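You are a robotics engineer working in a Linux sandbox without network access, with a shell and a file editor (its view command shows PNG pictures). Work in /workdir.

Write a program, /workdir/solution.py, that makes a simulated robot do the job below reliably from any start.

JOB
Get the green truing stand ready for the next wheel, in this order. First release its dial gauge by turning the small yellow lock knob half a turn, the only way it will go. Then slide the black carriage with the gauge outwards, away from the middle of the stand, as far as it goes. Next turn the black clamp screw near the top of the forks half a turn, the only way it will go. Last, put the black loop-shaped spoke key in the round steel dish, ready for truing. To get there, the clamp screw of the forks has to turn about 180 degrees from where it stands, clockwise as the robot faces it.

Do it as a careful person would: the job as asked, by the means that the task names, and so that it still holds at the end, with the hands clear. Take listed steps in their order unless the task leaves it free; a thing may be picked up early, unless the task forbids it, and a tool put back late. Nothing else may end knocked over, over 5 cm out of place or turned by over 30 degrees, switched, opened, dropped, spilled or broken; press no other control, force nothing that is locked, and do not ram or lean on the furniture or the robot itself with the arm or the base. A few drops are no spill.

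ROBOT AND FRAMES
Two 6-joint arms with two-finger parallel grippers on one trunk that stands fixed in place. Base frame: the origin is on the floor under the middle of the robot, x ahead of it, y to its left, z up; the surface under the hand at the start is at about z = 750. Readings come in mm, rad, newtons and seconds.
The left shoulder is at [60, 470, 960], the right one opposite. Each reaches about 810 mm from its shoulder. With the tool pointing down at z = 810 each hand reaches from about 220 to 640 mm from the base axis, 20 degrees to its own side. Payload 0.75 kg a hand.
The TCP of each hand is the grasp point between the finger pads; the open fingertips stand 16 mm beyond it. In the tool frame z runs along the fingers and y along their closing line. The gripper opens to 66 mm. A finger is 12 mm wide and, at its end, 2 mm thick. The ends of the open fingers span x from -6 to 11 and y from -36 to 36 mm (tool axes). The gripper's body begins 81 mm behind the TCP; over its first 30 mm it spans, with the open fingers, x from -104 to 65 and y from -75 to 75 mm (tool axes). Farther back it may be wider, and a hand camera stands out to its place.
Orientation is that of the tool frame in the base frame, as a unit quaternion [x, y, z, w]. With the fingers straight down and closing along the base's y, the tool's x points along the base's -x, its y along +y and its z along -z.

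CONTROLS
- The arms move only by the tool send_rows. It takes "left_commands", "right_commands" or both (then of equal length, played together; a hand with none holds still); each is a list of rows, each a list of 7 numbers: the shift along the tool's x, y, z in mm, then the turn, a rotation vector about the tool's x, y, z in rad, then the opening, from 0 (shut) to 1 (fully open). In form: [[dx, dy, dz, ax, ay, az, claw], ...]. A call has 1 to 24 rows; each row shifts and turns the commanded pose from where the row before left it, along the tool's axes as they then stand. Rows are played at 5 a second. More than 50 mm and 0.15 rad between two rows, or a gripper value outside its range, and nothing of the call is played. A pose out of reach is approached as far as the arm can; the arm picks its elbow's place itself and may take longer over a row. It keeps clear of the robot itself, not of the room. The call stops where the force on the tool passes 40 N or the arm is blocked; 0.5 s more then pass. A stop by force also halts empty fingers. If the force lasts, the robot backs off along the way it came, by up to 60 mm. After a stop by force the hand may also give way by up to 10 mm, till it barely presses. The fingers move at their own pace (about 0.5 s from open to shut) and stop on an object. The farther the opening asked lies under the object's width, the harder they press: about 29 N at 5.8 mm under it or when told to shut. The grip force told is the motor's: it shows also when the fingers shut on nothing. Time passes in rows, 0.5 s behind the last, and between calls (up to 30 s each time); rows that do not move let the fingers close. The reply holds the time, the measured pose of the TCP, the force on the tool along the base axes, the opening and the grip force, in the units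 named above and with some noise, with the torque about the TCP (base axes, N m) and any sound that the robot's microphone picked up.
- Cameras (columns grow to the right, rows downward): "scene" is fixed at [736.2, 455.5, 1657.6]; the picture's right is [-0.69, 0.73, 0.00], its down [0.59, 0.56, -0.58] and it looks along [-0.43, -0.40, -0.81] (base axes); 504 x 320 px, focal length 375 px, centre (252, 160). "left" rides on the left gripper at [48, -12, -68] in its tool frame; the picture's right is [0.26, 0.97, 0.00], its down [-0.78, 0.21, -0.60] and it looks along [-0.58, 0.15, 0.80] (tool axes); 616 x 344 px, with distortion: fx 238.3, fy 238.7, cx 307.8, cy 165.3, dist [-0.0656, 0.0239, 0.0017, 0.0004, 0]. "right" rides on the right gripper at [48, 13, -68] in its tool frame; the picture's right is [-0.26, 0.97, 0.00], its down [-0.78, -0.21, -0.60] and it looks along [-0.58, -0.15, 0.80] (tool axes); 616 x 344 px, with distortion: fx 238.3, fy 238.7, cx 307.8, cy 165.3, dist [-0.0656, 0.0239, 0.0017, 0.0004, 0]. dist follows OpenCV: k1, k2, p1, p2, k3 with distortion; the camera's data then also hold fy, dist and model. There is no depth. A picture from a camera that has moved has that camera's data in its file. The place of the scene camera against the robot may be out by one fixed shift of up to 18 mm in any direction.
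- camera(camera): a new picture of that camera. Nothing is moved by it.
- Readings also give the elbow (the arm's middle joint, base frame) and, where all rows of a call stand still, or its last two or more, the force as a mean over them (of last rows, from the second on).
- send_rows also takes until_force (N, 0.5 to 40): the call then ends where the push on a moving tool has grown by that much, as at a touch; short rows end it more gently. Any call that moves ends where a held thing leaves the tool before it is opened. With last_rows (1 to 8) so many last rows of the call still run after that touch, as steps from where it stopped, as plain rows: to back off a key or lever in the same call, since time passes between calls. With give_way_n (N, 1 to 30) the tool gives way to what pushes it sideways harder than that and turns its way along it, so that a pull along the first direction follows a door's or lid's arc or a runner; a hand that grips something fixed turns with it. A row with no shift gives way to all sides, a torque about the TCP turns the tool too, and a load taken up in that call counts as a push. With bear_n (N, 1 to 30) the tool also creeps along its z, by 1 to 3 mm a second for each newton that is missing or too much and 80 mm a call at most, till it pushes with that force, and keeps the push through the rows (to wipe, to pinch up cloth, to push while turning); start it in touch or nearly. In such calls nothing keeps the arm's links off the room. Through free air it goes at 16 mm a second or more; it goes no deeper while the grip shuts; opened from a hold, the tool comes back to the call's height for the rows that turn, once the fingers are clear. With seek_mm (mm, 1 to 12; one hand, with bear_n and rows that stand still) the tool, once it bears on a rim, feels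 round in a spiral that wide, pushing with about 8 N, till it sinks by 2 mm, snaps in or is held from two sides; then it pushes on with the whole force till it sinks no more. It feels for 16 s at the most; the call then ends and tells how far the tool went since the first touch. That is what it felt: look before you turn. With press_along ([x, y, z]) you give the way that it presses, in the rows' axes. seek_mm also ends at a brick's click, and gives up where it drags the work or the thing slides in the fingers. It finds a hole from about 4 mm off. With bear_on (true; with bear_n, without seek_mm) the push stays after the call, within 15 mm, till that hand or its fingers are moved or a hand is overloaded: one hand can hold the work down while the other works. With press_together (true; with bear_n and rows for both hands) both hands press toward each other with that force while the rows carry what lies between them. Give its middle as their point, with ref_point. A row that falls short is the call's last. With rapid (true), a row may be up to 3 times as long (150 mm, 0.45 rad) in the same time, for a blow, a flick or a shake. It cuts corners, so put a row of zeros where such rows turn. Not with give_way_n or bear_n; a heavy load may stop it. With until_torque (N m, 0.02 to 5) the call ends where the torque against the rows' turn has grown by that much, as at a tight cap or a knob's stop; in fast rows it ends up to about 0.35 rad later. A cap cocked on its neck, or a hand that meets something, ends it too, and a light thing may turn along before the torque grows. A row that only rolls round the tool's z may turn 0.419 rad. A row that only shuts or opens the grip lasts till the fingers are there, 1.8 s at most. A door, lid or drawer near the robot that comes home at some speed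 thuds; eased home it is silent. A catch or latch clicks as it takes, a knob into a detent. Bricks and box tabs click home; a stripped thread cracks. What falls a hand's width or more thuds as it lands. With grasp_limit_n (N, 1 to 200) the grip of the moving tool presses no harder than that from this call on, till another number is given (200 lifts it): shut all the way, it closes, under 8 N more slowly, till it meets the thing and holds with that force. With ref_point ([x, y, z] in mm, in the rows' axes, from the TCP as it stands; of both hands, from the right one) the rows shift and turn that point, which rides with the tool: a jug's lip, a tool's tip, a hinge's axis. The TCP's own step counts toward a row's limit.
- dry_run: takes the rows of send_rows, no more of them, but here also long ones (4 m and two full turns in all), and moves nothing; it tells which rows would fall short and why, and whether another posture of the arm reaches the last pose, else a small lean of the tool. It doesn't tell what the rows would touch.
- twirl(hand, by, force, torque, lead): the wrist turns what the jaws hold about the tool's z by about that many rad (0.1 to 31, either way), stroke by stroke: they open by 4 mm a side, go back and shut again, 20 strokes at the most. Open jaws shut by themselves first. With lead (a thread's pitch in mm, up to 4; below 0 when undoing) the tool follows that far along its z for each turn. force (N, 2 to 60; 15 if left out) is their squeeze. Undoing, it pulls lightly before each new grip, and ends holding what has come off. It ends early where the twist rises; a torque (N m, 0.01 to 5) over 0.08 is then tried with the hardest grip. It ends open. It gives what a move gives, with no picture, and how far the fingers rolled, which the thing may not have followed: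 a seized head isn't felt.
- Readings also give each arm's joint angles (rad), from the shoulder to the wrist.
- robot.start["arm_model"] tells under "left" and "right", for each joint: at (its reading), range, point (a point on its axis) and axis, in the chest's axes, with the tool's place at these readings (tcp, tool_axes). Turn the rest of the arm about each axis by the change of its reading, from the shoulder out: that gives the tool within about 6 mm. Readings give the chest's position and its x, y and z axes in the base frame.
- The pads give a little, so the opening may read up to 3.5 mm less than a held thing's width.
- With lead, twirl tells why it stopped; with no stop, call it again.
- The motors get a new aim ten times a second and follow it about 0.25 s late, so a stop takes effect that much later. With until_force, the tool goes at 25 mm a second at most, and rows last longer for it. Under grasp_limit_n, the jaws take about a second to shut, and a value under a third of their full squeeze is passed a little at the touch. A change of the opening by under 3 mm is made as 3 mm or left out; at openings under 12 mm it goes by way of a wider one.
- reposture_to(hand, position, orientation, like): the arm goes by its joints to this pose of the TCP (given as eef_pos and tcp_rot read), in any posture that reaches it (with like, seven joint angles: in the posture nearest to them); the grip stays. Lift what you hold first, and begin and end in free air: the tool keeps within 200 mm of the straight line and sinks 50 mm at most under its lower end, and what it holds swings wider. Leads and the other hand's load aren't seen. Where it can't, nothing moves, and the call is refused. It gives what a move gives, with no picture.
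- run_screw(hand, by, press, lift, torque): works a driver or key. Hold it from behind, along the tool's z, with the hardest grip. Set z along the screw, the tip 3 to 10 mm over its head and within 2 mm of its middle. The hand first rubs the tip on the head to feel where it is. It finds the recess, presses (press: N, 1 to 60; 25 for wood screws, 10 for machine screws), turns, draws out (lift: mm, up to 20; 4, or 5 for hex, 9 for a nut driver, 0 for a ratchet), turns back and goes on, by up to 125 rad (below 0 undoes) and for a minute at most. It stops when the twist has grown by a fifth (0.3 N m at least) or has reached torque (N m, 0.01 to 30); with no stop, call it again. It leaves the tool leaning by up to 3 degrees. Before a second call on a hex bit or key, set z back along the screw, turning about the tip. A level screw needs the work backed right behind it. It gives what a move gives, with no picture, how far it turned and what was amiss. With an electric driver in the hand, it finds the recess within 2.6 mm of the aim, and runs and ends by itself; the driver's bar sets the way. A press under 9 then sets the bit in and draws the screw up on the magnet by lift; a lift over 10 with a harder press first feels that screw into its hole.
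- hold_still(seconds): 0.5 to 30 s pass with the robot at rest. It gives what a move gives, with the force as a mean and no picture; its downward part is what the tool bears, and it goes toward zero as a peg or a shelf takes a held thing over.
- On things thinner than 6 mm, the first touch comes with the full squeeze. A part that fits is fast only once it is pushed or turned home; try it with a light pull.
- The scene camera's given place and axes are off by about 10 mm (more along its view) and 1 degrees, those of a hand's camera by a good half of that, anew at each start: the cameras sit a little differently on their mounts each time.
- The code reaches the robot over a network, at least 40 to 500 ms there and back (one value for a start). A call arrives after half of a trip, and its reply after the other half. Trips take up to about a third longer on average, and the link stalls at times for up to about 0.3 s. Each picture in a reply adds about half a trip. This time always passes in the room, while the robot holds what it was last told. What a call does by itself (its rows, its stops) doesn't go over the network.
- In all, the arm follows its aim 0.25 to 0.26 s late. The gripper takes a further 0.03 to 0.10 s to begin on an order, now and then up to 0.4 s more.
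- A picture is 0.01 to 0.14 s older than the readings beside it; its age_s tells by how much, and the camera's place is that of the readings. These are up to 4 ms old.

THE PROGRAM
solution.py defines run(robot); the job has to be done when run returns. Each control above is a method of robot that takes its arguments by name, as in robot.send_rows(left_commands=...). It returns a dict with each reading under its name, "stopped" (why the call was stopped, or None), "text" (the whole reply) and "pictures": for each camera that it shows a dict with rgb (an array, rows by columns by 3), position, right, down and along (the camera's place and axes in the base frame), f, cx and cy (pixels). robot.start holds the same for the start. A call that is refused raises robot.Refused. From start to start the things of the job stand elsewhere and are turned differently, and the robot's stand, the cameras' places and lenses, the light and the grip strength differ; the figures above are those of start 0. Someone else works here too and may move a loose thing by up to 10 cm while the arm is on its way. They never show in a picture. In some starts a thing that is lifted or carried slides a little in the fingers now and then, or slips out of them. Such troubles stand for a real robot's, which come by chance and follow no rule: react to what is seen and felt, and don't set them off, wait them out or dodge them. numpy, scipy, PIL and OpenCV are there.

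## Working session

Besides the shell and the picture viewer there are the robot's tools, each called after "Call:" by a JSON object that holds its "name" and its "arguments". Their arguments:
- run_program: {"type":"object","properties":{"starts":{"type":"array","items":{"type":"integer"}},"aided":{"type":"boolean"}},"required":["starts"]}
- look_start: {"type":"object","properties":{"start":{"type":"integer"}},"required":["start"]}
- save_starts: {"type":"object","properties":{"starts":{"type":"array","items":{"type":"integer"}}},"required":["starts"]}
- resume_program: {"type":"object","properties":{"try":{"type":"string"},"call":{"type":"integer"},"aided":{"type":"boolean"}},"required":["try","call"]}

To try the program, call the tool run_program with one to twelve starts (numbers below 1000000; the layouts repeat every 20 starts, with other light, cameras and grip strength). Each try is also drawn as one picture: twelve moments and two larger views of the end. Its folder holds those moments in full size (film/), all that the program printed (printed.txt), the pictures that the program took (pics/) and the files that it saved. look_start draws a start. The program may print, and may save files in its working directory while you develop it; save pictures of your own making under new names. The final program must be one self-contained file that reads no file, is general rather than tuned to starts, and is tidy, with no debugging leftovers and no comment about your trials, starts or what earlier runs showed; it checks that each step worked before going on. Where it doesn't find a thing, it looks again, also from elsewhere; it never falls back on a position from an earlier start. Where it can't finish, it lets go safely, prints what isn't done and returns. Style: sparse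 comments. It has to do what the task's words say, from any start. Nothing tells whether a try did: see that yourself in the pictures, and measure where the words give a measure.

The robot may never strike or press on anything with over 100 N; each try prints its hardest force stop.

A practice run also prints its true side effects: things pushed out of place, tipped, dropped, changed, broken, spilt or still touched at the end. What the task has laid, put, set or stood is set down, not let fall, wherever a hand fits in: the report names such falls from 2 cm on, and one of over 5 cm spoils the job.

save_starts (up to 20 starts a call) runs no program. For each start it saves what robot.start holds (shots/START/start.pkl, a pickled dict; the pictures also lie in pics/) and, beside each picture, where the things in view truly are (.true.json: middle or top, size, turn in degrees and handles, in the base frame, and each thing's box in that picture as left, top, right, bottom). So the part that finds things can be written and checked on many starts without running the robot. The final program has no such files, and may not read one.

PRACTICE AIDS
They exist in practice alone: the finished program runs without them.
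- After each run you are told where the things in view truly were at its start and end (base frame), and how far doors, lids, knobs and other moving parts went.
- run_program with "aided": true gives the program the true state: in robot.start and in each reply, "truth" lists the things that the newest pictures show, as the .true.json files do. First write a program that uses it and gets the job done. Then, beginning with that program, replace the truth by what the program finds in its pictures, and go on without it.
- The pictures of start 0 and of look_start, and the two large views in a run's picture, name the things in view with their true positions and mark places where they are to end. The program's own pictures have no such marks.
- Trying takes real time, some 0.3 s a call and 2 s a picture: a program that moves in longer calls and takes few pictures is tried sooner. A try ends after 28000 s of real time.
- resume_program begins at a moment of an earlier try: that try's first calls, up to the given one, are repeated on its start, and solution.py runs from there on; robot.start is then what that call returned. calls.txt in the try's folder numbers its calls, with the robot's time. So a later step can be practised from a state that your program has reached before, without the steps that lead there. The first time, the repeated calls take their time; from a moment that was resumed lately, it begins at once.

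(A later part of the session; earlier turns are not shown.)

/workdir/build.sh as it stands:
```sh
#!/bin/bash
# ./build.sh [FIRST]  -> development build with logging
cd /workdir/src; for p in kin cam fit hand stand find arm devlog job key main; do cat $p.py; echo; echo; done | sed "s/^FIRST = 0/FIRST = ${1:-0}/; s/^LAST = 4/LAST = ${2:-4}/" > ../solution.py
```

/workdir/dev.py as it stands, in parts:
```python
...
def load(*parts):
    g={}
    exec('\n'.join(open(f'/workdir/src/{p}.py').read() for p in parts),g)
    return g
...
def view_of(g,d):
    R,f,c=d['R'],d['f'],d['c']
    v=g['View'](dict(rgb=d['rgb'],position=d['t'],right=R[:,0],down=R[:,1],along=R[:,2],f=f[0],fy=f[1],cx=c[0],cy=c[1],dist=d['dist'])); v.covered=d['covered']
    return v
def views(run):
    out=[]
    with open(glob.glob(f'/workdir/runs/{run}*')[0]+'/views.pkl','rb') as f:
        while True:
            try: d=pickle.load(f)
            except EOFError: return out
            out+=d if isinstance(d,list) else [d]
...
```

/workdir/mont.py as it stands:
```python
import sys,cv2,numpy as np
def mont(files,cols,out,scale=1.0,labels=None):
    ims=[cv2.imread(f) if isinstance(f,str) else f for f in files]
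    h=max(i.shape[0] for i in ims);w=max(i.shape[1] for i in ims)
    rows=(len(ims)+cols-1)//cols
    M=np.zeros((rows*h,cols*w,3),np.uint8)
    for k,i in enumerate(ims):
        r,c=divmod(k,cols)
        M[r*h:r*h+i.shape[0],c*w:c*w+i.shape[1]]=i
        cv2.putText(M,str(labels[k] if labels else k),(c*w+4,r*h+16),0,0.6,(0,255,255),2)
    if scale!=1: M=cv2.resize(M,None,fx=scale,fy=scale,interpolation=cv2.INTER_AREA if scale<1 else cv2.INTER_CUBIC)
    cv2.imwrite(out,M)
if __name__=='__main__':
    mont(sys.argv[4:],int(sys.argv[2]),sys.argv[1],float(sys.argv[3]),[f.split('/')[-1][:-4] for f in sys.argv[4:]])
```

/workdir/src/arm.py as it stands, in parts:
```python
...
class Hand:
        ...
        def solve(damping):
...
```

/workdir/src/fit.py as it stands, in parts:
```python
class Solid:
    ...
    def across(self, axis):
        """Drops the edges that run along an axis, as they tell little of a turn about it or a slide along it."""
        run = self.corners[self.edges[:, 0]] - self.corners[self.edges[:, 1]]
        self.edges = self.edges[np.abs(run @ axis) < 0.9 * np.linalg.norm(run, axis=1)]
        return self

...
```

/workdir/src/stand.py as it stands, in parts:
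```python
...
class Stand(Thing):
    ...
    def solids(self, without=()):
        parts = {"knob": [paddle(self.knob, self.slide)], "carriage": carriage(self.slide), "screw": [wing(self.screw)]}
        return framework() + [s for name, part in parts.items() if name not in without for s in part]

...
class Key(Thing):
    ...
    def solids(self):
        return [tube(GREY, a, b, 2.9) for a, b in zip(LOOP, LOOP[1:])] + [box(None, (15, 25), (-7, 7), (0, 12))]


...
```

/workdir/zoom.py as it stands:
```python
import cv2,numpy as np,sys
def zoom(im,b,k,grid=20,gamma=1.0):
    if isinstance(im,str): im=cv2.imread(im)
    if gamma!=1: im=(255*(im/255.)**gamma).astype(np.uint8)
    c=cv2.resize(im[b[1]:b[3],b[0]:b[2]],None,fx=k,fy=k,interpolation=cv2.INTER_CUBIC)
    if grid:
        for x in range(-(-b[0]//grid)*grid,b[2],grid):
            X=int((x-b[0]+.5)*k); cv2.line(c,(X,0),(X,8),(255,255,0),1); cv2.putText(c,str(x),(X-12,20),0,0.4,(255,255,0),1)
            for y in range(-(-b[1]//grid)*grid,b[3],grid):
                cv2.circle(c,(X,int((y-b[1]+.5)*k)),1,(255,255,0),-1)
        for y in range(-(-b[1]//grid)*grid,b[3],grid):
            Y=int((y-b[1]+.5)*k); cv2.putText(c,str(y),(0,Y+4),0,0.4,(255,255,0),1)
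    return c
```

Call:
{"name": "run_program", "arguments": {"starts": [1018,1015,1011,1016,1010,65], "aided": true}}

```text
start 1018: the program crashed; ended at 26 s after 12 calls; force stops 0; side effects: none; picture: runs/028_start1018/film.png
truly, at the start (base frame, mm): lock knob of the gauge middle [481.0, 8.0, 781.0], turned to 180.0 degrees (shut 0.0, open 180.0); gauge carriage middle [481.0, -27.0, 837.0], slid to 0.0 (shut 0.0, open 40.0); clamp screw of the forks middle [445.0, -150.0, 940.0], turned to 0.0 degrees (shut 0.0, open 1080.0); spoke key middle [294.0, 78.0, 754.0], turned -154.0 degrees; steel parts dish middle [601.0, 258.0, 771.0], turned -26.0 degrees; moving fork middle [487.0, -150.0, 954.0], slid to 0.0 (shut 0.0, open 7.0); gauge plunger middle [533.0, -29.0, 863.0], slid to -0.0 (shut 0.0, open 8.0); truing stand middle [550.0, -115.0, 879.0], turned 180.0 degrees
truly, at the end (base frame, mm): lock knob of the gauge middle [481.0, 8.0, 781.0], turned to 180.0 degrees (shut 0.0, open 180.0); gauge carriage middle [481.0, -27.0, 837.0], slid to 0.0 (shut 0.0, open 40.0); clamp screw of the forks middle [445.0, -150.0, 940.0], turned to 0.0 degrees (shut 0.0, open 1080.0); spoke key middle [294.0, 78.0, 754.0], turned -154.0 degrees; steel parts dish middle [601.0, 258.0, 771.0], turned -26.0 degrees; moving fork middle [487.0, -150.0, 954.0], slid to 0.0 (shut 0.0, open 7.0); gauge needle middle [481.0, -18.0, 867.0], turned to -0.0 degrees (shut -5.0, open 600.0); truing stand middle [550.0, -115.0, 879.0], turned 180.0 degrees; gauge plunger middle [533.0, -29.0, 863.0], slid to -0.0 (shut 0.0, open 8.0)
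truly, parts that move: lock knob of the gauge turns from 0 (shut) to 180 (open) degrees: 180 at the start, 180 to 180 on the way, 180 at the end; gauge carriage slides from 0 (shut) to 40 (open) mm: 0 at the start, 0 to 0 on the way, 0 at the end; clamp screw of the forks turns from 0 (shut) to 1080 (open) degrees: 0 at the start, 0 to 0 on the way, 0 at the end; moving fork slides from 0 (shut) to 7 (open) mm: 0 at the start, 0 to 0 on the way, 0 at the end; gauge plunger slides from 0 (shut) to 8 (open) mm: -0 at the start, -0 to -0 on the way, -0 at the end; gauge needle turns from -5 (shut) to 600 (open) degrees: -0 at the start, -0 to -0 on the way, -0 at the end
Traceback (most recent call last):
  File "solution.py", line 1433, in run
    step(hand, stand)
    ~~~~^^^^^^^^^^^^^
  File "solution.py", line 1019, in release_knob
    turn = read_knob(hand, stand, min(np.degrees(stand.knob), 130))
  File "solution.py", line 983, in read_knob
    return read_turn(hand, stand, "knob", lambda a: [paddle(a, stand.slide).across(Y)], expected)
  File "solution.py", line 938, in read_turn
    view = sight(hand, stand, (part,))
  File "solution.py", line 926, in sight
    log('    sight %.2f' % score, 'W' * wide, '(%.2f)' % near[2], end=' ')  # DEV
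                                  ~~~~^~~~~~
TypeError: can't multiply sequence by non-int of type 'numpy.bool'

start 1015: the program crashed; ended at 28 s after 12 calls; force stops 0; side effects: none; picture: runs/028_start1015/film.png
truly, at the start (base frame, mm): lock knob of the gauge middle [431.0, 58.0, 781.0], turned to 180.0 degrees (shut 0.0, open 180.0); gauge carriage middle [431.0, 23.0, 837.0], slid to 0.0 (shut 0.0, open 40.0); clamp screw of the forks middle [395.0, -100.0, 940.0], turned to 0.0 degrees (shut 0.0, open 1080.0); spoke key middle [234.0, 114.0, 754.0], turned -123.0 degrees; steel parts dish middle [576.0, 283.0, 771.0], turned -69.0 degrees; moving fork middle [437.0, -100.0, 954.0], slid to 0.0 (shut 0.0, open 7.0); gauge plunger middle [483.0, 21.0, 863.0], slid to -0.0 (shut 0.0, open 8.0); truing stand middle [500.0, -65.0, 879.0], turned 180.0 degrees
truly, at the end (base frame, mm): lock knob of the gauge middle [431.0, 58.0, 781.0], turned to 180.0 degrees (shut 0.0, open 180.0); gauge carriage middle [431.0, 23.0, 837.0], slid to 0.0 (shut 0.0, open 40.0); clamp screw of the forks middle [395.0, -100.0, 940.0], turned to 0.0 degrees (shut 0.0, open 1080.0); spoke key middle [234.0, 114.0, 754.0], turned -123.0 degrees; steel parts dish middle [576.0, 283.0, 771.0], turned -69.0 degrees; moving fork middle [437.0, -100.0, 954.0], slid to 0.0 (shut 0.0, open 7.0); gauge needle middle [431.0, 32.0, 867.0], turned to -0.0 degrees (shut -5.0, open 600.0); gauge plunger middle [483.0, 21.0, 863.0], slid to -0.0 (shut 0.0, open 8.0); truing stand middle [500.0, -65.0, 879.0], turned 180.0 degrees; spoke 2 anticlockwise of the valve hole middle [627.0, -517.0, 862.0], turned to -0.0 degrees (shut 0.0, open 25.0); spoke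 4 anticlockwise of the valve hole middle [628.0, -533.0, 867.0], turned to -0.0 degrees (shut 0.0, open 25.0)
truly, parts that move: lock knob of the gauge turns from 0 (shut) to 180 (open) degrees: 180 at the start, 180 to 180 on the way, 180 at the end; gauge carriage slides from 0 (shut) to 40 (open) mm: 0 at the start, 0 to 0 on the way, 0 at the end; clamp screw of the forks turns from 0 (shut) to 1080 (open) degrees: 0 at the start, 0 to 0 on the way, 0 at the end; moving fork slides from 0 (shut) to 7 (open) mm: 0 at the start, 0 to 0 on the way, 0 at the end; gauge plunger slides from 0 (shut) to 8 (open) mm: -0 at the start, -0 to -0 on the way, -0 at the end; gauge needle turns from -5 (shut) to 600 (open) degrees: -0 at the start, -0 to -0 on the way, -0 at the end; spoke 4 anticlockwise of the valve hole turns from 0 (shut) to 25 (open) degrees: -0 at the start, -0 to -0 on the way, -0 at the end; spoke 2 anticlockwise of the valve hole turns from 0 (shut) to 25 (open) degrees: -0 at the start, -0 to -0 on the way, -0 at the end
Traceback (most recent call last):
  File "solution.py", line 1433, in run
    step(hand, stand)
    ~~~~^^^^^^^^^^^^^
  File "solution.py", line 1019, in release_knob
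    turn = read_knob(hand, stand, min(np.degrees(stand.knob), 130))
  File "solution.py", line 983, in read_knob
    return read_turn(hand, stand, "knob", lambda a: [paddle(a, stand.slide).across(Y)], expected)
  File "solution.py", line 938, in read_turn
    view = sight(hand, stand, (part,))
  File "solution.py", line 926, in sight
    log('    sight %.2f' % score, 'W' * wide, '(%.2f)' % near[2], end=' ')  # DEV
                                  ~~~~^~~~~~
TypeError: can't multiply sequence by non-int of type 'numpy.bool'

start 1011: the program crashed; ended at 28 s after 12 calls; force stops 0; side effects: none; picture: runs/028_start1011/film.png
truly, at the start (base frame, mm): lock knob of the gauge middle [431.0, -42.0, 781.0], turned to 180.0 degrees (shut 0.0, open 180.0); gauge carriage middle [431.0, -77.0, 837.0], slid to 0.0 (shut 0.0, open 40.0); clamp screw of the forks middle [395.0, -200.0, 940.0], turned to 0.0 degrees (shut 0.0, open 1080.0); spoke key middle [335.0, 78.0, 754.0], turned 135.0 degrees; steel parts dish middle [530.0, 117.0, 771.0], turned -172.0 degrees; moving fork middle [437.0, -200.0, 954.0], slid to 0.0 (shut 0.0, open 7.0); gauge plunger middle [483.0, -79.0, 863.0], slid to -0.0 (shut 0.0, open 8.0); truing stand middle [500.0, -165.0, 879.0], turned 180.0 degrees
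truly, at the end (base frame, mm): lock knob of the gauge middle [431.0, -42.0, 781.0], turned to 180.0 degrees (shut 0.0, open 180.0); gauge carriage middle [431.0, -77.0, 837.0], slid to 0.0 (shut 0.0, open 40.0); clamp screw of the forks middle [395.0, -200.0, 940.0], turned to 0.0 degrees (shut 0.0, open 1080.0); spoke key middle [335.0, 78.0, 754.0], turned 135.0 degrees; steel parts dish middle [530.0, 117.0, 771.0], turned -172.0 degrees; moving fork middle [437.0, -200.0, 954.0], slid to 0.0 (shut 0.0, open 7.0); gauge needle middle [431.0, -68.0, 867.0], turned to -0.0 degrees (shut -5.0, open 600.0); gauge plunger middle [483.0, -79.0, 863.0], slid to -0.0 (shut 0.0, open 8.0); truing stand middle [500.0, -165.0, 879.0], turned 180.0 degrees
truly, parts that move: lock knob of the gauge turns from 0 (shut) to 180 (open) degrees: 180 at the start, 180 to 180 on the way, 180 at the end; gauge carriage slides from 0 (shut) to 40 (open) mm: 0 at the start, 0 to 0 on the way, 0 at the end; clamp screw of the forks turns from 0 (shut) to 1080 (open) degrees: 0 at the start, 0 to 0 on the way, 0 at the end; moving fork slides from 0 (shut) to 7 (open) mm: 0 at the start, 0 to 0 on the way, 0 at the end; gauge plunger slides from 0 (shut) to 8 (open) mm: -0 at the start, -0 to -0 on the way, -0 at the end; gauge needle turns from -5 (shut) to 600 (open) degrees: -0 at the start, -0 to -0 on the way, -0 at the end
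Traceback (most recent call last):
  File "solution.py", line 1433, in run
    step(hand, stand)
    ~~~~^^^^^^^^^^^^^
  File "solution.py", line 1019, in release_knob
    turn = read_knob(hand, stand, min(np.degrees(stand.knob), 130))
  File "solution.py", line 983, in read_knob
    return read_turn(hand, stand, "knob", lambda a: [paddle(a, stand.slide).across(Y)], expected)
  File "solution.py", line 938, in read_turn
    view = sight(hand, stand, (part,))
  File "solution.py", line 926, in sight
    log('    sight %.2f' % score, 'W' * wide, '(%.2f)' % near[2], end=' ')  # DEV
                                  ~~~~^~~~~~
TypeError: can't multiply sequence by non-int of type 'numpy.bool'

start 1016: the program crashed; ended at 29 s after 12 calls; force stops 0; side effects: none; picture: runs/028_start1016/film.png
truly, at the start (base frame, mm): lock knob of the gauge middle [381.0, 58.0, 781.0], turned to 180.0 degrees (shut 0.0, open 180.0); gauge carriage middle [381.0, 23.0, 837.0], slid to 0.0 (shut 0.0, open 40.0); clamp screw of the forks middle [345.0, -100.0, 940.0], turned to 0.0 degrees (shut 0.0, open 1080.0); spoke key middle [290.0, 268.0, 754.0], turned -89.0 degrees; steel parts dish middle [452.0, 186.0, 771.0], turned 88.0 degrees; moving fork middle [387.0, -100.0, 954.0], slid to 0.0 (shut 0.0, open 7.0); truing stand middle [450.0, -65.0, 879.0], turned 180.0 degrees
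truly, at the end (base frame, mm): lock knob of the gauge middle [381.0, 58.0, 781.0], turned to 180.0 degrees (shut 0.0, open 180.0); gauge carriage middle [381.0, 23.0, 837.0], slid to 0.0 (shut 0.0, open 40.0); clamp screw of the forks middle [345.0, -100.0, 940.0], turned to 0.0 degrees (shut 0.0, open 1080.0); spoke key middle [290.0, 268.0, 754.0], turned -89.0 degrees; steel parts dish middle [452.0, 186.0, 771.0], turned 88.0 degrees; moving fork middle [387.0, -100.0, 954.0], slid to 0.0 (shut 0.0, open 7.0); gauge needle middle [381.0, 32.0, 867.0], turned to -0.0 degrees (shut -5.0, open 600.0); gauge plunger middle [433.0, 21.0, 863.0], slid to -0.0 (shut 0.0, open 8.0); spoke 2 anticlockwise of the valve hole middle [577.0, -517.0, 862.0], turned to -0.0 degrees (shut 0.0, open 25.0); truing stand middle [450.0, -65.0, 879.0], turned 180.0 degrees; spoke 28 anticlockwise of the valve hole middle [603.0, -461.0, 846.0], turned to -0.0 degrees (shut 0.0, open 25.0); spoke 4 anticlockwise of the valve hole middle [578.0, -533.0, 867.0], turned to -0.0 degrees (shut 0.0, open 25.0); spoke 27 anticlockwise of the valve hole middle [592.0, -468.0, 822.0], turned to -0.0 degrees (shut 0.0, open 25.0); spoke 26 anticlockwise of the valve hole middle [614.0, -452.0, 838.0], turned to -0.0 degrees (shut 0.0, open 25.0); spoke 3 anticlockwise of the valve hole middle [571.0, -542.0, 842.0], turned to -0.0 degrees (shut 0.0, open 25.0); spoke 5 anticlockwise of the valve hole middle [574.0, -558.0, 842.0], turned to 0.0 degrees (shut 0.0, open 25.0)
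truly, parts that move: lock knob of the gauge turns from 0 (shut) to 180 (open) degrees: 180 at the start, 180 to 180 on the way, 180 at the end; gauge carriage slides from 0 (shut) to 40 (open) mm: 0 at the start, 0 to 0 on the way, 0 at the end; clamp screw of the forks turns from 0 (shut) to 1080 (open) degrees: 0 at the start, 0 to 0 on the way, 0 at the end; moving fork slides from 0 (shut) to 7 (open) mm: 0 at the start, 0 to 0 on the way, 0 at the end; spoke 28 anticlockwise of the valve hole turns from 0 (shut) to 25 (open) degrees: -0 at the start, -0 to -0 on the way, -0 at the end; gauge needle turns from -5 (shut) to 600 (open) degrees: -0 at the start, -0 to -0 on the way, -0 at the end; gauge plunger slides from 0 (shut) to 8 (open) mm: -0 at the start, -0 to -0 on the way, -0 at the end; spoke 4 anticlockwise of the valve hole turns from 0 (shut) to 25 (open) degrees: -0 at the start, -0 to -0 on the way, -0 at the end
Traceback (most recent call last):
  File "solution.py", line 1433, in run
    step(hand, stand)
    ~~~~^^^^^^^^^^^^^
  File "solution.py", line 1019, in release_knob
    turn = read_knob(hand, stand, min(np.degrees(stand.knob), 130))
  File "solution.py", line 983, in read_knob
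    return read_turn(hand, stand, "knob", lambda a: [paddle(a, stand.slide).across(Y)], expected)
  File "solution.py", line 938, in read_turn
    view = sight(hand, stand, (part,))
  File "solution.py", line 926, in sight
    log('    sight %.2f' % score, 'W' * wide, '(%.2f)' % near[2], end=' ')  # DEV
                                  ~~~~^~~~~~
TypeError: can't multiply sequence by non-int of type 'numpy.bool'

start 1010: the program crashed; ended at 32 s after 12 calls; force stops 0; side effects: none; picture: runs/028_start1010/film.png
truly, at the start (base frame, mm): lock knob of the gauge middle [481.0, 108.0, 781.0], turned to 180.0 degrees (shut 0.0, open 180.0); gauge carriage middle [481.0, 73.0, 837.0], slid to 0.0 (shut 0.0, open 40.0); clamp screw of the forks middle [445.0, -50.0, 940.0], turned to 0.0 degrees (shut 0.0, open 1080.0); spoke key middle [361.0, 324.0, 754.0], turned -161.0 degrees; steel parts dish middle [564.0, 271.0, 771.0], turned 160.0 degrees; moving fork middle [487.0, -50.0, 954.0], slid to 0.0 (shut 0.0, open 7.0); gauge plunger middle [533.0, 71.0, 863.0], slid to -0.0 (shut 0.0, open 8.0); truing stand middle [550.0, -15.0, 879.0], turned -180.0 degrees
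truly, at the end (base frame, mm): lock knob of the gauge middle [481.0, 108.0, 781.0], turned to 180.0 degrees (shut 0.0, open 180.0); gauge carriage middle [481.0, 73.0, 837.0], slid to 0.0 (shut 0.0, open 40.0); clamp screw of the forks middle [445.0, -50.0, 940.0], turned to 0.0 degrees (shut 0.0, open 1080.0); spoke key middle [361.0, 324.0, 754.0], turned -161.0 degrees; steel parts dish middle [564.0, 271.0, 771.0], turned 160.0 degrees; moving fork middle [487.0, -50.0, 954.0], slid to 0.0 (shut 0.0, open 7.0); gauge needle middle [481.0, 82.0, 867.0], turned to -0.0 degrees (shut -5.0, open 600.0); gauge plunger middle [533.0, 71.0, 863.0], slid to -0.0 (shut 0.0, open 8.0)
truly, parts that move: lock knob of the gauge turns from 0 (shut) to 180 (open) degrees: 180 at the start, 180 to 180 on the way, 180 at the end; gauge carriage slides from 0 (shut) to 40 (open) mm: 0 at the start, 0 to 0 on the way, 0 at the end; clamp screw of the forks turns from 0 (shut) to 1080 (open) degrees: 0 at the start, 0 to 0 on the way, 0 at the end; moving fork slides from 0 (shut) to 7 (open) mm: 0 at the start, 0 to 0 on the way, 0 at the end; gauge plunger slides from 0 (shut) to 8 (open) mm: -0 at the start, -0 to -0 on the way, -0 at the end; gauge needle turns from -5 (shut) to 600 (open) degrees: -0 at the start, -0 to -0 on the way, -0 at the end
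Traceback (most recent call last):
  File "solution.py", line 1433, in run
    step(hand, stand)
    ~~~~^^^^^^^^^^^^^
  File "solution.py", line 1019, in release_knob
    turn = read_knob(hand, stand, min(np.degrees(stand.knob), 130))
  File "solution.py", line 983, in read_knob
    return read_turn(hand, stand, "knob", lambda a: [paddle(a, stand.slide).across(Y)], expected)
  File "solution.py", line 938, in read_turn
    view = sight(hand, stand, (part,))
  File "solution.py", line 926, in sight
    log('    sight %.2f' % score, 'W' * wide, '(%.2f)' % near[2], end=' ')  # DEV
                                  ~~~~^~~~~~
TypeError: can't multiply sequence by non-int of type 'numpy.bool'

start 65: the program crashed; ended at 27 s after 12 calls; force stops 0; side effects: none; picture: runs/028_start65/film.png
truly, at the start (base frame, mm): lock knob of the gauge middle [431.0, -42.0, 781.0], turned to 180.0 degrees (shut 0.0, open 180.0); gauge carriage middle [431.0, -77.0, 837.0], slid to 0.0 (shut 0.0, open 40.0); clamp screw of the forks middle [395.0, -200.0, 940.0], turned to 0.0 degrees (shut 0.0, open 1080.0); spoke key middle [238.0, 87.0, 754.0], turned -142.0 degrees; steel parts dish middle [476.0, 256.0, 771.0], turned 126.0 degrees; moving fork middle [437.0, -200.0, 954.0], slid to 0.0 (shut 0.0, open 7.0); gauge plunger middle [483.0, -79.0, 863.0], slid to -0.0 (shut 0.0, open 8.0); truing stand middle [500.0, -165.0, 879.0], turned 180.0 degrees
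truly, at the end (base frame, mm): lock knob of the gauge middle [431.0, -42.0, 781.0], turned to 180.0 degrees (shut 0.0, open 180.0); gauge carriage middle [431.0, -77.0, 837.0], slid to 0.0 (shut 0.0, open 40.0); clamp screw of the forks middle [395.0, -200.0, 940.0], turned to 0.0 degrees (shut 0.0, open 1080.0); spoke key middle [238.0, 87.0, 754.0], turned -142.0 degrees; steel parts dish middle [476.0, 256.0, 771.0], turned 126.0 degrees; moving fork middle [437.0, -200.0, 954.0], slid to 0.0 (shut 0.0, open 7.0); gauge needle middle [431.0, -68.0, 867.0], turned to -0.0 degrees (shut -5.0, open 600.0); gauge plunger middle [483.0, -79.0, 863.0], slid to -0.0 (shut 0.0, open 8.0); truing stand middle [500.0, -165.0, 879.0], turned 180.0 degrees
truly, parts that move: lock knob of the gauge turns from 0 (shut) to 180 (open) degrees: 180 at the start, 180 to 180 on the way, 180 at the end; gauge carriage slides from 0 (shut) to 40 (open) mm: 0 at the start, 0 to 0 on the way, 0 at the end; clamp screw of the forks turns from 0 (shut) to 1080 (open) degrees: 0 at the start, 0 to 0 on the way, 0 at the end; moving fork slides from 0 (shut) to 7 (open) mm: 0 at the start, 0 to 0 on the way, 0 at the end; gauge plunger slides from 0 (shut) to 8 (open) mm: -0 at the start, -0 to -0 on the way, -0 at the end; gauge needle turns from -5 (shut) to 600 (open) degrees: -0 at the start, -0 to -0 on the way, -0 at the end
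Traceback (most recent call last):
  File "solution.py", line 1433, in run
    step(hand, stand)
    ~~~~^^^^^^^^^^^^^
  File "solution.py", line 1019, in release_knob
    turn = read_knob(hand, stand, min(np.degrees(stand.knob), 130))
  File "solution.py", line 983, in read_knob
    return read_turn(hand, stand, "knob", lambda a: [paddle(a, stand.slide).across(Y)], expected)
  File "solution.py", line 938, in read_turn
    view = sight(hand, stand, (part,))
  File "solution.py", line 926, in sight
    log('    sight %.2f' % score, 'W' * wide, '(%.2f)' % near[2], end=' ')  # DEV
                                  ~~~~^~~~~~
TypeError: can't multiply sequence by non-int of type 'numpy.bool'
```

```bash
cd /workdir && sed -i "s/'W' \* wide, '(%.2f)'/'W' * int(wide), '(%.2f)'/" src/job.py && ./build.sh 0 2 && grep -c "int(wide)" solution.py
```

```text
1
```

Call:
{"name": "run_program", "arguments": {"starts": [1018,1015,1011,1016], "aided": true}}

```text
start 1018: the program ran to its end; ended at 258 s after 167 calls; force stops 0; side effects: none; picture: runs/029_start1018/film.png
truly, at the start (base frame, mm): lock knob of the gauge middle [481.0, 8.0, 781.0], turned to 180.0 degrees (shut 0.0, open 180.0); gauge carriage middle [481.0, -27.0, 837.0], slid to 0.0 (shut 0.0, open 40.0); clamp screw of the forks middle [445.0, -150.0, 940.0], turned to 0.0 degrees (shut 0.0, open 1080.0); spoke key middle [294.0, 78.0, 754.0], turned -154.0 degrees; steel parts dish middle [601.0, 258.0, 771.0], turned -26.0 degrees; moving fork middle [487.0, -150.0, 954.0], slid to 0.0 (shut 0.0, open 7.0); gauge plunger middle [533.0, -29.0, 863.0], slid to -0.0 (shut 0.0, open 8.0); truing stand middle [550.0, -115.0, 879.0], turned 180.0 degrees
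truly, at the end (base frame, mm): lock knob of the gauge middle [441.0, 8.0, 781.0], turned to 0.0 degrees (shut 0.0, open 180.0); gauge carriage middle [441.0, -27.0, 837.0], slid to 40.0 (shut 0.0, open 40.0); clamp screw of the forks middle [445.0, -150.0, 940.0], turned to 0.0 degrees (shut 0.0, open 1080.0); spoke key middle [294.0, 78.0, 754.0], turned -154.0 degrees; steel parts dish middle [601.0, 258.0, 771.0], turned -26.0 degrees; moving fork middle [487.0, -150.0, 954.0], slid to 0.0 (shut 0.0, open 7.0); gauge needle middle [441.0, -18.0, 867.0], turned to -0.0 degrees (shut -5.0, open 600.0); gauge plunger middle [493.0, -29.0, 863.0], slid to -0.0 (shut 0.0, open 8.0); truing stand middle [550.0, -115.0, 879.0], turned 180.0 degrees
truly, parts that move: lock knob of the gauge turns from 0 (shut) to 180 (open) degrees: 180 at the start, -0 to 180 on the way, 0 at the end; gauge carriage slides from 0 (shut) to 40 (open) mm: 0 at the start, 0 to 40 on the way, 40 at the end; clamp screw of the forks turns from 0 (shut) to 1080 (open) degrees: 0 at the start, 0 to 0 on the way, 0 at the end; moving fork slides from 0 (shut) to 7 (open) mm: 0 at the start, 0 to 0 on the way, 0 at the end; gauge plunger slides from 0 (shut) to 8 (open) mm: -0 at the start, -0 to -0 on the way, -0 at the end; gauge needle turns from -5 (shut) to 600 (open) degrees: -0 at the start, -0 to -0 on the way, -0 at the end

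start 1015: the program ran to its end; ended at 266 s after 167 calls; force stops 0; side effects: none; picture: runs/029_start1015/film.png
truly, at the start (base frame, mm): lock knob of the gauge middle [431.0, 58.0, 781.0], turned to 180.0 degrees (shut 0.0, open 180.0); gauge carriage middle [431.0, 23.0, 837.0], slid to 0.0 (shut 0.0, open 40.0); clamp screw of the forks middle [395.0, -100.0, 940.0], turned to 0.0 degrees (shut 0.0, open 1080.0); spoke key middle [234.0, 114.0, 754.0], turned -123.0 degrees; steel parts dish middle [576.0, 283.0, 771.0], turned -69.0 degrees; moving fork middle [437.0, -100.0, 954.0], slid to 0.0 (shut 0.0, open 7.0); gauge plunger middle [483.0, 21.0, 863.0], slid to -0.0 (shut 0.0, open 8.0); truing stand middle [500.0, -65.0, 879.0], turned 180.0 degrees
truly, at the end (base frame, mm): lock knob of the gauge middle [392.0, 58.0, 781.0], turned to 0.0 degrees (shut 0.0, open 180.0); gauge carriage middle [392.0, 23.0, 837.0], slid to 39.2 (shut 0.0, open 40.0); clamp screw of the forks middle [395.0, -100.0, 940.0], turned to 0.0 degrees (shut 0.0, open 1080.0); spoke key middle [234.0, 114.0, 754.0], turned -123.0 degrees; steel parts dish middle [576.0, 283.0, 771.0], turned -69.0 degrees; moving fork middle [437.0, -100.0, 954.0], slid to 0.0 (shut 0.0, open 7.0); gauge needle middle [392.0, 32.0, 867.0], turned to -0.0 degrees (shut -5.0, open 600.0); gauge plunger middle [443.0, 21.0, 863.0], slid to -0.0 (shut 0.0, open 8.0); truing stand middle [500.0, -65.0, 879.0], turned 180.0 degrees; spoke 2 anticlockwise of the valve hole middle [627.0, -517.0, 862.0], turned to -0.0 degrees (shut 0.0, open 25.0)
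truly, parts that move: lock knob of the gauge turns from 0 (shut) to 180 (open) degrees: 180 at the start, -0 to 180 on the way, 0 at the end; gauge carriage slides from 0 (shut) to 40 (open) mm: 0 at the start, 0 to 39.2 on the way, 39.2 at the end; clamp screw of the forks turns from 0 (shut) to 1080 (open) degrees: 0 at the start, 0 to 0 on the way, 0 at the end; moving fork slides from 0 (shut) to 7 (open) mm: 0 at the start, 0 to 0 on the way, 0 at the end; gauge plunger slides from 0 (shut) to 8 (open) mm: -0 at the start, -0 to -0 on the way, -0 at the end; spoke 4 anticlockwise of the valve hole turns from 0 (shut) to 25 (open) degrees: -0 at the start, -0 to -0 on the way, -0 at the end; gauge needle turns from -5 (shut) to 600 (open) degrees: -0 at the start, -0 to -0 on the way, -0 at the end; spoke 2 anticlockwise of the valve hole turns from 0 (shut) to 25 (open) degrees: -0 at the start, -0 to -0 on the way, -0 at the end

start 1011: the program ran to its end; ended at 264 s after 153 calls; force stops 0; side effects: none; picture: runs/029_start1011/film.png
truly, at the start (base frame, mm): lock knob of the gauge middle [431.0, -42.0, 781.0], turned to 180.0 degrees (shut 0.0, open 180.0); gauge carriage middle [431.0, -77.0, 837.0], slid to 0.0 (shut 0.0, open 40.0); clamp screw of the forks middle [395.0, -200.0, 940.0], turned to 0.0 degrees (shut 0.0, open 1080.0); spoke key middle [335.0, 78.0, 754.0], turned 135.0 degrees; steel parts dish middle [530.0, 117.0, 771.0], turned -172.0 degrees; moving fork middle [437.0, -200.0, 954.0], slid to 0.0 (shut 0.0, open 7.0); gauge plunger middle [483.0, -79.0, 863.0], slid to -0.0 (shut 0.0, open 8.0); truing stand middle [500.0, -165.0, 879.0], turned 180.0 degrees
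truly, at the end (base frame, mm): lock knob of the gauge middle [391.0, -42.0, 781.0], turned to 0.0 degrees (shut 0.0, open 180.0); gauge carriage middle [391.0, -77.0, 837.0], slid to 40.0 (shut 0.0, open 40.0); clamp screw of the forks middle [395.0, -200.0, 940.0], turned to 0.0 degrees (shut 0.0, open 1080.0); spoke key middle [335.0, 78.0, 754.0], turned 135.0 degrees; steel parts dish middle [530.0, 117.0, 771.0], turned -172.0 degrees; moving fork middle [437.0, -200.0, 954.0], slid to 0.0 (shut 0.0, open 7.0); gauge needle middle [391.0, -68.0, 867.0], turned to -0.0 degrees (shut -5.0, open 600.0); gauge plunger middle [443.0, -79.0, 863.0], slid to -0.0 (shut 0.0, open 8.0); truing stand middle [500.0, -165.0, 879.0], turned 180.0 degrees
truly, parts that move: lock knob of the gauge turns from 0 (shut) to 180 (open) degrees: 180 at the start, -0 to 180 on the way, 0 at the end; gauge carriage slides from 0 (shut) to 40 (open) mm: 0 at the start, 0 to 40 on the way, 40 at the end; clamp screw of the forks turns from 0 (shut) to 1080 (open) degrees: 0 at the start, 0 to 0 on the way, 0 at the end; moving fork slides from 0 (shut) to 7 (open) mm: 0 at the start, 0 to 0 on the way, 0 at the end; gauge plunger slides from 0 (shut) to 8 (open) mm: -0 at the start, -0 to -0 on the way, -0 at the end; gauge needle turns from -5 (shut) to 600 (open) degrees: -0 at the start, -0 to -0 on the way, -0 at the end

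start 1016: the program ran to its end; ended at 244 s after 150 calls; force stops 0; side effects: none; picture: runs/029_start1016/film.png
truly, at the start (base frame, mm): lock knob of the gauge middle [381.0, 58.0, 781.0], turned to 180.0 degrees (shut 0.0, open 180.0); gauge carriage middle [381.0, 23.0, 837.0], slid to 0.0 (shut 0.0, open 40.0); clamp screw of the forks middle [345.0, -100.0, 940.0], turned to 0.0 degrees (shut 0.0, open 1080.0); spoke key middle [290.0, 268.0, 754.0], turned -89.0 degrees; steel parts dish middle [452.0, 186.0, 771.0], turned 88.0 degrees; moving fork middle [387.0, -100.0, 954.0], slid to 0.0 (shut 0.0, open 7.0); truing stand middle [450.0, -65.0, 879.0], turned 180.0 degrees
truly, at the end (base frame, mm): lock knob of the gauge middle [341.0, 58.0, 781.0], turned to 0.0 degrees (shut 0.0, open 180.0); gauge carriage middle [341.0, 23.0, 837.0], slid to 40.0 (shut 0.0, open 40.0); clamp screw of the forks middle [345.0, -100.0, 940.0], turned to 0.0 degrees (shut 0.0, open 1080.0); spoke key middle [290.0, 268.0, 754.0], turned -89.0 degrees; steel parts dish middle [452.0, 186.0, 771.0], turned 88.0 degrees; moving fork middle [387.0, -100.0, 954.0], slid to 0.0 (shut 0.0, open 7.0); gauge needle middle [341.0, 32.0, 867.0], turned to -0.0 degrees (shut -5.0, open 600.0); gauge plunger middle [393.0, 21.0, 863.0], slid to -0.0 (shut 0.0, open 8.0); spoke 2 anticlockwise of the valve hole middle [577.0, -517.0, 862.0], turned to -0.0 degrees (shut 0.0, open 25.0); truing stand middle [450.0, -65.0, 879.0], turned 180.0 degrees; spoke 28 anticlockwise of the valve hole middle [603.0, -461.0, 846.0], turned to -0.0 degrees (shut 0.0, open 25.0); spoke 4 anticlockwise of the valve hole middle [578.0, -533.0, 867.0], turned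 to -0.0 degrees (shut 0.0, open 25.0); spoke 27 anticlockwise of the valve hole middle [592.0, -468.0, 822.0], turned to -0.0 degrees (shut 0.0, open 25.0); spoke 26 anticlockwise of the valve hole middle [614.0, -452.0, 838.0], turned to -0.0 degrees (shut 0.0, open 25.0); spoke 3 anticlockwise of the valve hole middle [571.0, -542.0, 842.0], turned to -0.0 degrees (shut 0.0, open 25.0); spoke 5 anticlockwise of the valve hole middle [574.0, -558.0, 842.0], turned to 0.0 degrees (shut 0.0, open 25.0)
truly, parts that move: lock knob of the gauge turns from 0 (shut) to 180 (open) degrees: 180 at the start, -0 to 180 on the way, 0 at the end; gauge carriage slides from 0 (shut) to 40 (open) mm: 0 at the start, 0 to 40 on the way, 40 at the end; clamp screw of the forks turns from 0 (shut) to 1080 (open) degrees: 0 at the start, 0 to 0 on the way, 0 at the end; moving fork slides from 0 (shut) to 7 (open) mm: 0 at the start, 0 to 0 on the way, 0 at the end; spoke 28 anticlockwise of the valve hole turns from 0 (shut) to 25 (open) degrees: -0 at the start, -0 to -0 on the way, -0 at the end; gauge needle turns from -5 (shut) to 600 (open) degrees: -0 at the start, -0 to -0 on the way, -0 at the end; gauge plunger slides from 0 (shut) to 8 (open) mm: -0 at the start, -0 to -0 on the way, -0 at the end; spoke 4 anticlockwise of the valve hole turns from 0 (shut) to 25 (open) degrees: -0 at the start, -0 to -0 on the way, -0 at the end
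```

```bash
cd /workdir && for s in 1015 1018 1011 1016; do echo "#### $s"; grep -E "SETBACK|Failed|STOP|NOT in|stroke|knob [0-9-]|slide [0-9-]" runs/029_start$s/log.txt | sed 's/^ *//; s/true//; s/  */ /g' | cut -c1-50 | tr '\n' '|' | cut -c1-900; echo; done; grep -E "pull" runs/029_start1015/log.txt | cut -c1-90; grep -A11 "stroke 65" runs/029_start1015/log.txt | cut -c1-90
```

```text
#### 1015
knob -0.7 (0.37) [0. 0. 0.]|stroke 58 -20 21|knob 40.5 (0.52) [40.6 -0. 0. ]|stroke 58 -20 21|knob 112.4 (0.50) [110.9 0. 0. ]|stroke 76 -60 -47|knob 121.9 (0.51) [122.7 -0. 0. ]|stroke 76 -58 -34|knob 142.7 (0.48) [143.7 0.5 0. ]|stroke 65 -38 -21|knob 152.6 (0.54) [153.3 -0. 0. ]|stroke 58 -20 11|knob 180.2 (0.55) [180. 0. 0.]|slide 0.5 (0.59) [180. 0. 0.]|slide 39.2 (0.71) [180. 39.2 0. ]|

#### 1018
knob 0.6 (0.35) [0. 0. 0.]|stroke 51 -20 21|knob 38.2 (0.43) [39.5 -0. 0. ]|stroke 51 -20 21|knob 107.9 (0.51) [104.7 -0. 0. ]|stroke 76 -63 -50|knob 115.9 (0.50) [116.6 -0. 0. ]|stroke 76 -58 -34|knob 137.8 (0.48) [138.8 -0. 0. ]|stroke 65 -43 -21|knob 157.3 (0.52) [157.5 -0. 0. ]|stroke 51 -20 7|knob 179.9 (0.51) [180. -0. 0.]|slide 0.3 (0.55) [180. -0. 0.]|slide 39.8 (0.57) [180. 40. 0.]|

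#### 1011
knob 0.1 (0.42) [0. 0. 0.]|stroke 51 -20 21|knob 39.9 (0.53) [40. -0. 0.]|stroke 51 -20 21|knob 112.0 (0.48) [110.7 1.8 0. ]|stroke 76 -60 -47|knob 123.8 (0.45) [123.6 3.2 0. ]|stroke 76 -58 -34|knob 146.6 (0.49) [146.3 3.6 0. ]|stroke 65 -36 -21|knob 159.4 (0.54) [159.5 7.4 0. ]|stroke 51 -20 5|knob 180.2 (0.56) [180. 9.4 0. ]|slide 9.3 (0.59) [180. 9.4 0. ]|slide 40.1 (0.62) [180. 40. 0.]|

#### 1016
knob 0.2 (0.38) [0. 0. 0.]|stroke 58 -20 21|knob 40.2 (0.51) [40.3 -0. 0. ]|stroke 58 -20 21|knob 113.2 (0.46) [110.7 0. 0. ]|stroke 76 -59 -34|knob 132.0 (0.47) [133.1 0.3 0. ]|stroke 65 -49 -21|knob 152.7 (0.50) [153. -0. 0.]|stroke 58 -20 11|knob 180.1 (0.54) [180. 0. 0.]|slide 0.3 (0.57) [180. 0. 0.]|slide 40.0 (0.62) [180. 40. 0.]|

  pull [-6.  -0.1 -0.3] lag [ 1 -4 16] F [ 16 -12  -2] 20 w 33.7
  pull [-13.1  -0.3  -0.1] lag [ 1 -3 17] F [ 15 -11  -4] 19 w 33.7
  pull [-18.6  -0.4  -0.2] lag [ 0 -3 17] F [ 16 -14  -4] 21 w 33.7
  pull [-25.7  -0.2   0. ] lag [ 0 -3 17] F [ 16 -13  -5] 21 w 33.7
  pull [-33.1  -0.3   0.4] lag [ 1 -2 16] F [ 15 -12  -5] 20 w 33.7
  pull [-34.2  -0.    0.6] lag [-5  1  2] F [ 7 -7  2] 10 w 33.7
  pull [-35.4   0.1   0.4] lag [-6  1  2] F [ 12 -12   3] 17 w 33.7
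  pull [-37.    0.2   0.5] lag [-6  0  1] F [12 -9  3] 15 w 33.7
  pull [-37.9   0.1   0.5] lag [-7  0  0] F [13 -9  4] 17 w 33.7
  pull [-39.3   0.5   0.3] lag [-7  0  0] F [ 12 -10   4] 15 w 33.7
  pull [-39.6   0.2   0.3] lag [-6 -1  0] F [ 8 -3  8] 12 w 33.7
  pull [-39.6   0.2   0.3] lag [-7 -1  0] F [12 -6  7] 16 w 33.7
  pull [-39.8  -0.    0.7] lag [-8 -1 -1] F [ 4 -1  6] 8 w 33.7
stroke 65 -38 -21
    sight 0.78  (0.78) [ 4.8  6.8 -3.6] [-3.4  4.1  4.7]
    sight 0.76  (0.76) [ 5.1  7.3 -3.8] [-3.2  4.3  4.6]
  in [-0.3  0.2 -0.4] lag [ 2  1 -4] F [-7  8  8] 13 w 30.7
  shut lag [ 2  1 -3] F [-11  10  10] 18 w 23.7
  roll -33.6 lag [ 2 -4  2] F [-14  16  13] 25 w 24.1
  roll -29.8 lag [ 4 -3  3] F [-13  14  13] 23 w 23.7
  roll -22.7 lag [11  2  1] F [-24  21  10] 34 w 23.7
    sight 0.71 W (0.29) [12.7  0.9  5.4] [-5.1  1.   5.7]
  knob 152.6 (0.54) true [153.3  -0.    0. ]
    sight 0.74 W (0.74) [14.8 -2.7  7.5] [-4.2 -0.   6.4]
stroke 58 -20 11
```

```bash
cd /workdir && awk '/stroke/{c++} c>=2' runs/029_start1011/log.txt | awk '/==/{exit} {print}' | sed 's/^ *//; s/  */ /g; s/\[ /[/g' | awk '/^sight/{sub(/\([0-9.]*\) /,""); split($0,a,"] "); print a[1]"]"; next} {print}' | cut -c1-62 | tr '\n' '|' | sed 's/stroke/\nstroke/g'; sed -n '/^def knob_stroke/,/^def release_knob/p' src/job.py | grep -v DEV
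```

```text
stroke 51 -20 21|sight 0.77 [1.8 14.7 -2.1]|sight 0.76 [1.8 14.6 -2.3]|in [0.7 -0.2 0.8] lag [-1 -2 -4] F [-8 8 6] 13 w 29.2|shut lag [1 -1 -2] F [-7 8 7] 13 w 5.8|roll -14.4 lag [2 1 -3] F [-10 9 2] 13 w 5.8|roll -8.8 lag [2 1 -3] F [-11 9 4] 15 w 5.8|roll -2.4 lag [1 1 -3] F [-15 15 4] 21 w 5.8|roll 3.2 lag [1 1 -3] F [-14 12 5] 19 w 5.8|roll 9.0 lag [2 1 -3] F [-15 12 3] 20 w 5.8|roll 15.2 lag [2 1 -2] F [-20 14 4] 25 w 5.8|roll 21.0 lag [2 1 -2] F [-20 16 4] 26 w 5.8|sight 0.68 [1.9 12.3 2. ]|knob 112.0 (0.48) true [110.7 1.8 0. ]|sight 0.79 W [8.8 23.5 -2.8]|
stroke 76 -60 -47|sight 0.69 [10.1 23.2 -2.4]|sight 0.69 [10.2 23. -2.3]|in [0.4 0.1 -0.4] lag [1 0 -4] F [-8 16 7] 19 w 27.8|shut lag [0 0 -4] F [-8 14 7] 17 w 24.1|roll -55.9 lag [3 -6 20] F [0 -1 -8] 8 w 24.1|roll -51.8 lag [3 -5 20] F [2 -3 -9] 9 w 24.1|roll -47.6 lag [4 -6 20] F [0 -2 -9] 10 w 24.1|sight 0.60 [9.6 23.2 -3.5]|knob 123.8 (0.45) true [123.6 3.2 0. ]|
stroke 76 -58 -34|sight 0.64 [10.8 24.5 -1.7]|sight 0.63 [10.5 24.8 -2. ]|in [0.2 -0.2 -0. ] lag [1 -1 -4] F [-8 14 8] 18 w 28.2|shut lag [1 -1 -4] F [-5 12 7] 15 w 23.8|roll -52.6 lag [4 -5 20] F [-3 3 -7] 8 w 23.8|roll -46.7 lag [3 -5 20] F [0 -2 -8] 8 w 23.8|roll -40.4 lag [1 -3 7] F [-4 9 -2] 10 w 23.8|roll -34.4 lag [0 -3 6] F [-4 9 -1] 10 w 23.8|sight 0.64 W [7.6 20.1 -5.3]|knob 146.6 (0.49) true [146.3 3.6 0. ]|
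stroke 65 -36 -21|sight 0.63 [10.6 22.4 -3.2]|sight 0.61 [10. 23.3 -2.3]|in [0.3 0. -0.2] lag [2 -1 -3] F [-6 12 7] 16 w 30.8|shut lag [2 -1 -3] F [-8 15 7] 18 w 23.8|roll -32.3 lag [1 0 0] F [-3 8 3] 10 w 23.8|roll -27.0 lag [0 0 -4] F [-9 16 2] 18 w 23.8|roll -21.4 lag [1 0 -3] F [-9 14 2] 17 w 23.8|sight 0.57 [9.5 17.8 -4.5]|knob 159.4 (0.54) true [159.5 7.4 0. ]|sight 0.59 W [9.5 13.3 0.9]|
stroke 51 -20 5|sight 0.58 [10. 14.8 -2.7]|sight 0.56 [10.1 14.9 -2.2]|in [-0.6 -0.1 -0.3] lag [1 -2 -3] F [-9 11 7] 16 w 32.9|shut lag [1 -2 -3] F [-10 13 7] 18 w 23.8|roll -15.5 lag [4 1 -3] F [-10 8 2] 13 w 23.8|roll -10.3 lag [3 1 -3] F [-13 11 5] 18 w 23.8|roll -5.5 lag [3 1 -3] F [-14 13 4] 19 w 23.8|roll -0.8 lag [3 1 -3] F [-14 10 2] 17 w 23.8|roll 3.9 lag [2 1 -3] F [-14 11 3] 18 w 23.8|sight 0.52 [10.2 13.1 0. ]|knob 180.2 (0.56) true [180. 9.4 0. ]|parked [-1.6 0.6 1.8] [-0. 0. 0. -0. 0. -0. -0.] 201.6|def knob_stroke(hand, stand, rise, first, last, depth, opening):
    """Pinches the knob and rolls the hand about its axis. Returns the knob's turn in degrees."""
    point = FINGERTIP - lean(rise).T @ [0, 0.08 * rise - 0.9, -depth]
    turn, R = np.degrees(stand.knob), lean(rise, first)
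    hand.move(before_knob(stand, 48, rise, first), width=opening, rest=1)
    if close_in(hand, stand, point, KNOB + (0.5 - stand.slide) * X, R, (24, 9)):
        hand.grip(0)
        for roll in np.linspace(first, last, int(np.ceil((last - first) / 6)) + 1)[1:]:
            if hand.width < 3 or hand.strained() or hand.moment @ stand.axes[:, 1] < -1.0:
                break
            here = stand.to_own(hand.place_of(point), R)[0]
            # Leaning on the carriage's inner stop keeps it from sliding before its turn.
            here[0] = KNOB[0] + 2.0
            if hand.steer(point, *stand.to_base(here, lean(rise, roll)), held=True):
                break
        hand.relax()
        hand.grip(opening + 2)
    turn = read_knob(hand, stand, min(turn + 20, 130) if turn > 60 else turn + 45)
    hand.back_out(45)
    return turn


def release_knob(hand, stand):
```

```bash
cd /workdir; cat > t55.py <<'E'
import dev,numpy as np,sys,glob,collections
from multiprocessing import Pool
g=dev.load('kin','cam','fit','hand','stand')
def one(a):
    run,i,d=a
    v=dev.view_of(g,d); st=g['Stand']((0,0),0.)
    knob,slide=np.radians(d['true'][0]),d['true'][1]
    if not np.isfinite([knob,slide]).all() or knob<1.2: return None
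    sol=st.solids(('knob','carriage')); guess=v,sol,v.R,v.t,v.t+85*v.R[:,2]
    near=g['PoseFit'](*guess,1.,3.).solve(60,4); far=g['PoseFit'](*guess,3.5,12.).solve(200,8,3)
    v.R,v.t,s=far if far[2]>near[2]+.03 else near
    shape=lambda x:[s.across(g['X']) for s in g['carriage'](x)+[g['paddle'](knob,x)]]
    x,k=g['best_setting'](v,shape,np.arange(-2,44,2.),.15)
    return run,d['true'][0],slide,x,s,k
items=[(r[5:],i,d) for p in ('023','027','029') for r in sorted(glob.glob(f'runs/{p}*')) for i,d in enumerate(dev.views(r[5:])) if d['tag']=='knob']
with Pool(8) as p: out=[x for x in p.map(one,items) if x]
for lo,hi in ((70,114),(114,130),(130,150),(150,175),(175,190)):
    o=np.array([x[1:] for x in out if lo<=x[1]<hi]); print(lo,hi,'err',np.round(o[:,2]-o[:,1],1),'pose',o[:,3].min().round(2),np.median(o[:,3]).round(2),'k',o[:,4].min().round(2))
E
OMP_NUM_THREADS=1 python t55.py
```

```text
70 114 err [ 2.6 -0.   2.4 -0.   0.9  1.6  0.   1.8  2.2  1.7 -0.1  1.4 -0.6  1.7 -0.4] pose 0.43 0.53 k 0.47
114 130 err [ 0.1  0.3  0.2  0.1 -0.4  0.2  0.1  0.2 -0.  -0.1  0.   0.5] pose 0.58 0.68 k 0.57
130 150 err [ 0.3  0.5  0.4  0.2 -0.3  0.4  0.1  0.3 -0.3  0.6  0.3 -0.2  0.3  0.4 -0. ] pose 0.61 0.67 k 0.62
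150 175 err [ 0.3  0.2  0.5  0.2  0.1  0.2 -0.1  0.1  0.2  0.2 -0.1 -0.3  0.6  0.6  0.5] pose 0.6 0.69 k 0.57
175 190 err [ 0.3  0.   0.1  0.6 -0.   0.3  0.6  0.6  0.   0.1  1.3 -0.   0.   0.7] pose 0.48 0.55 k 0.52
```

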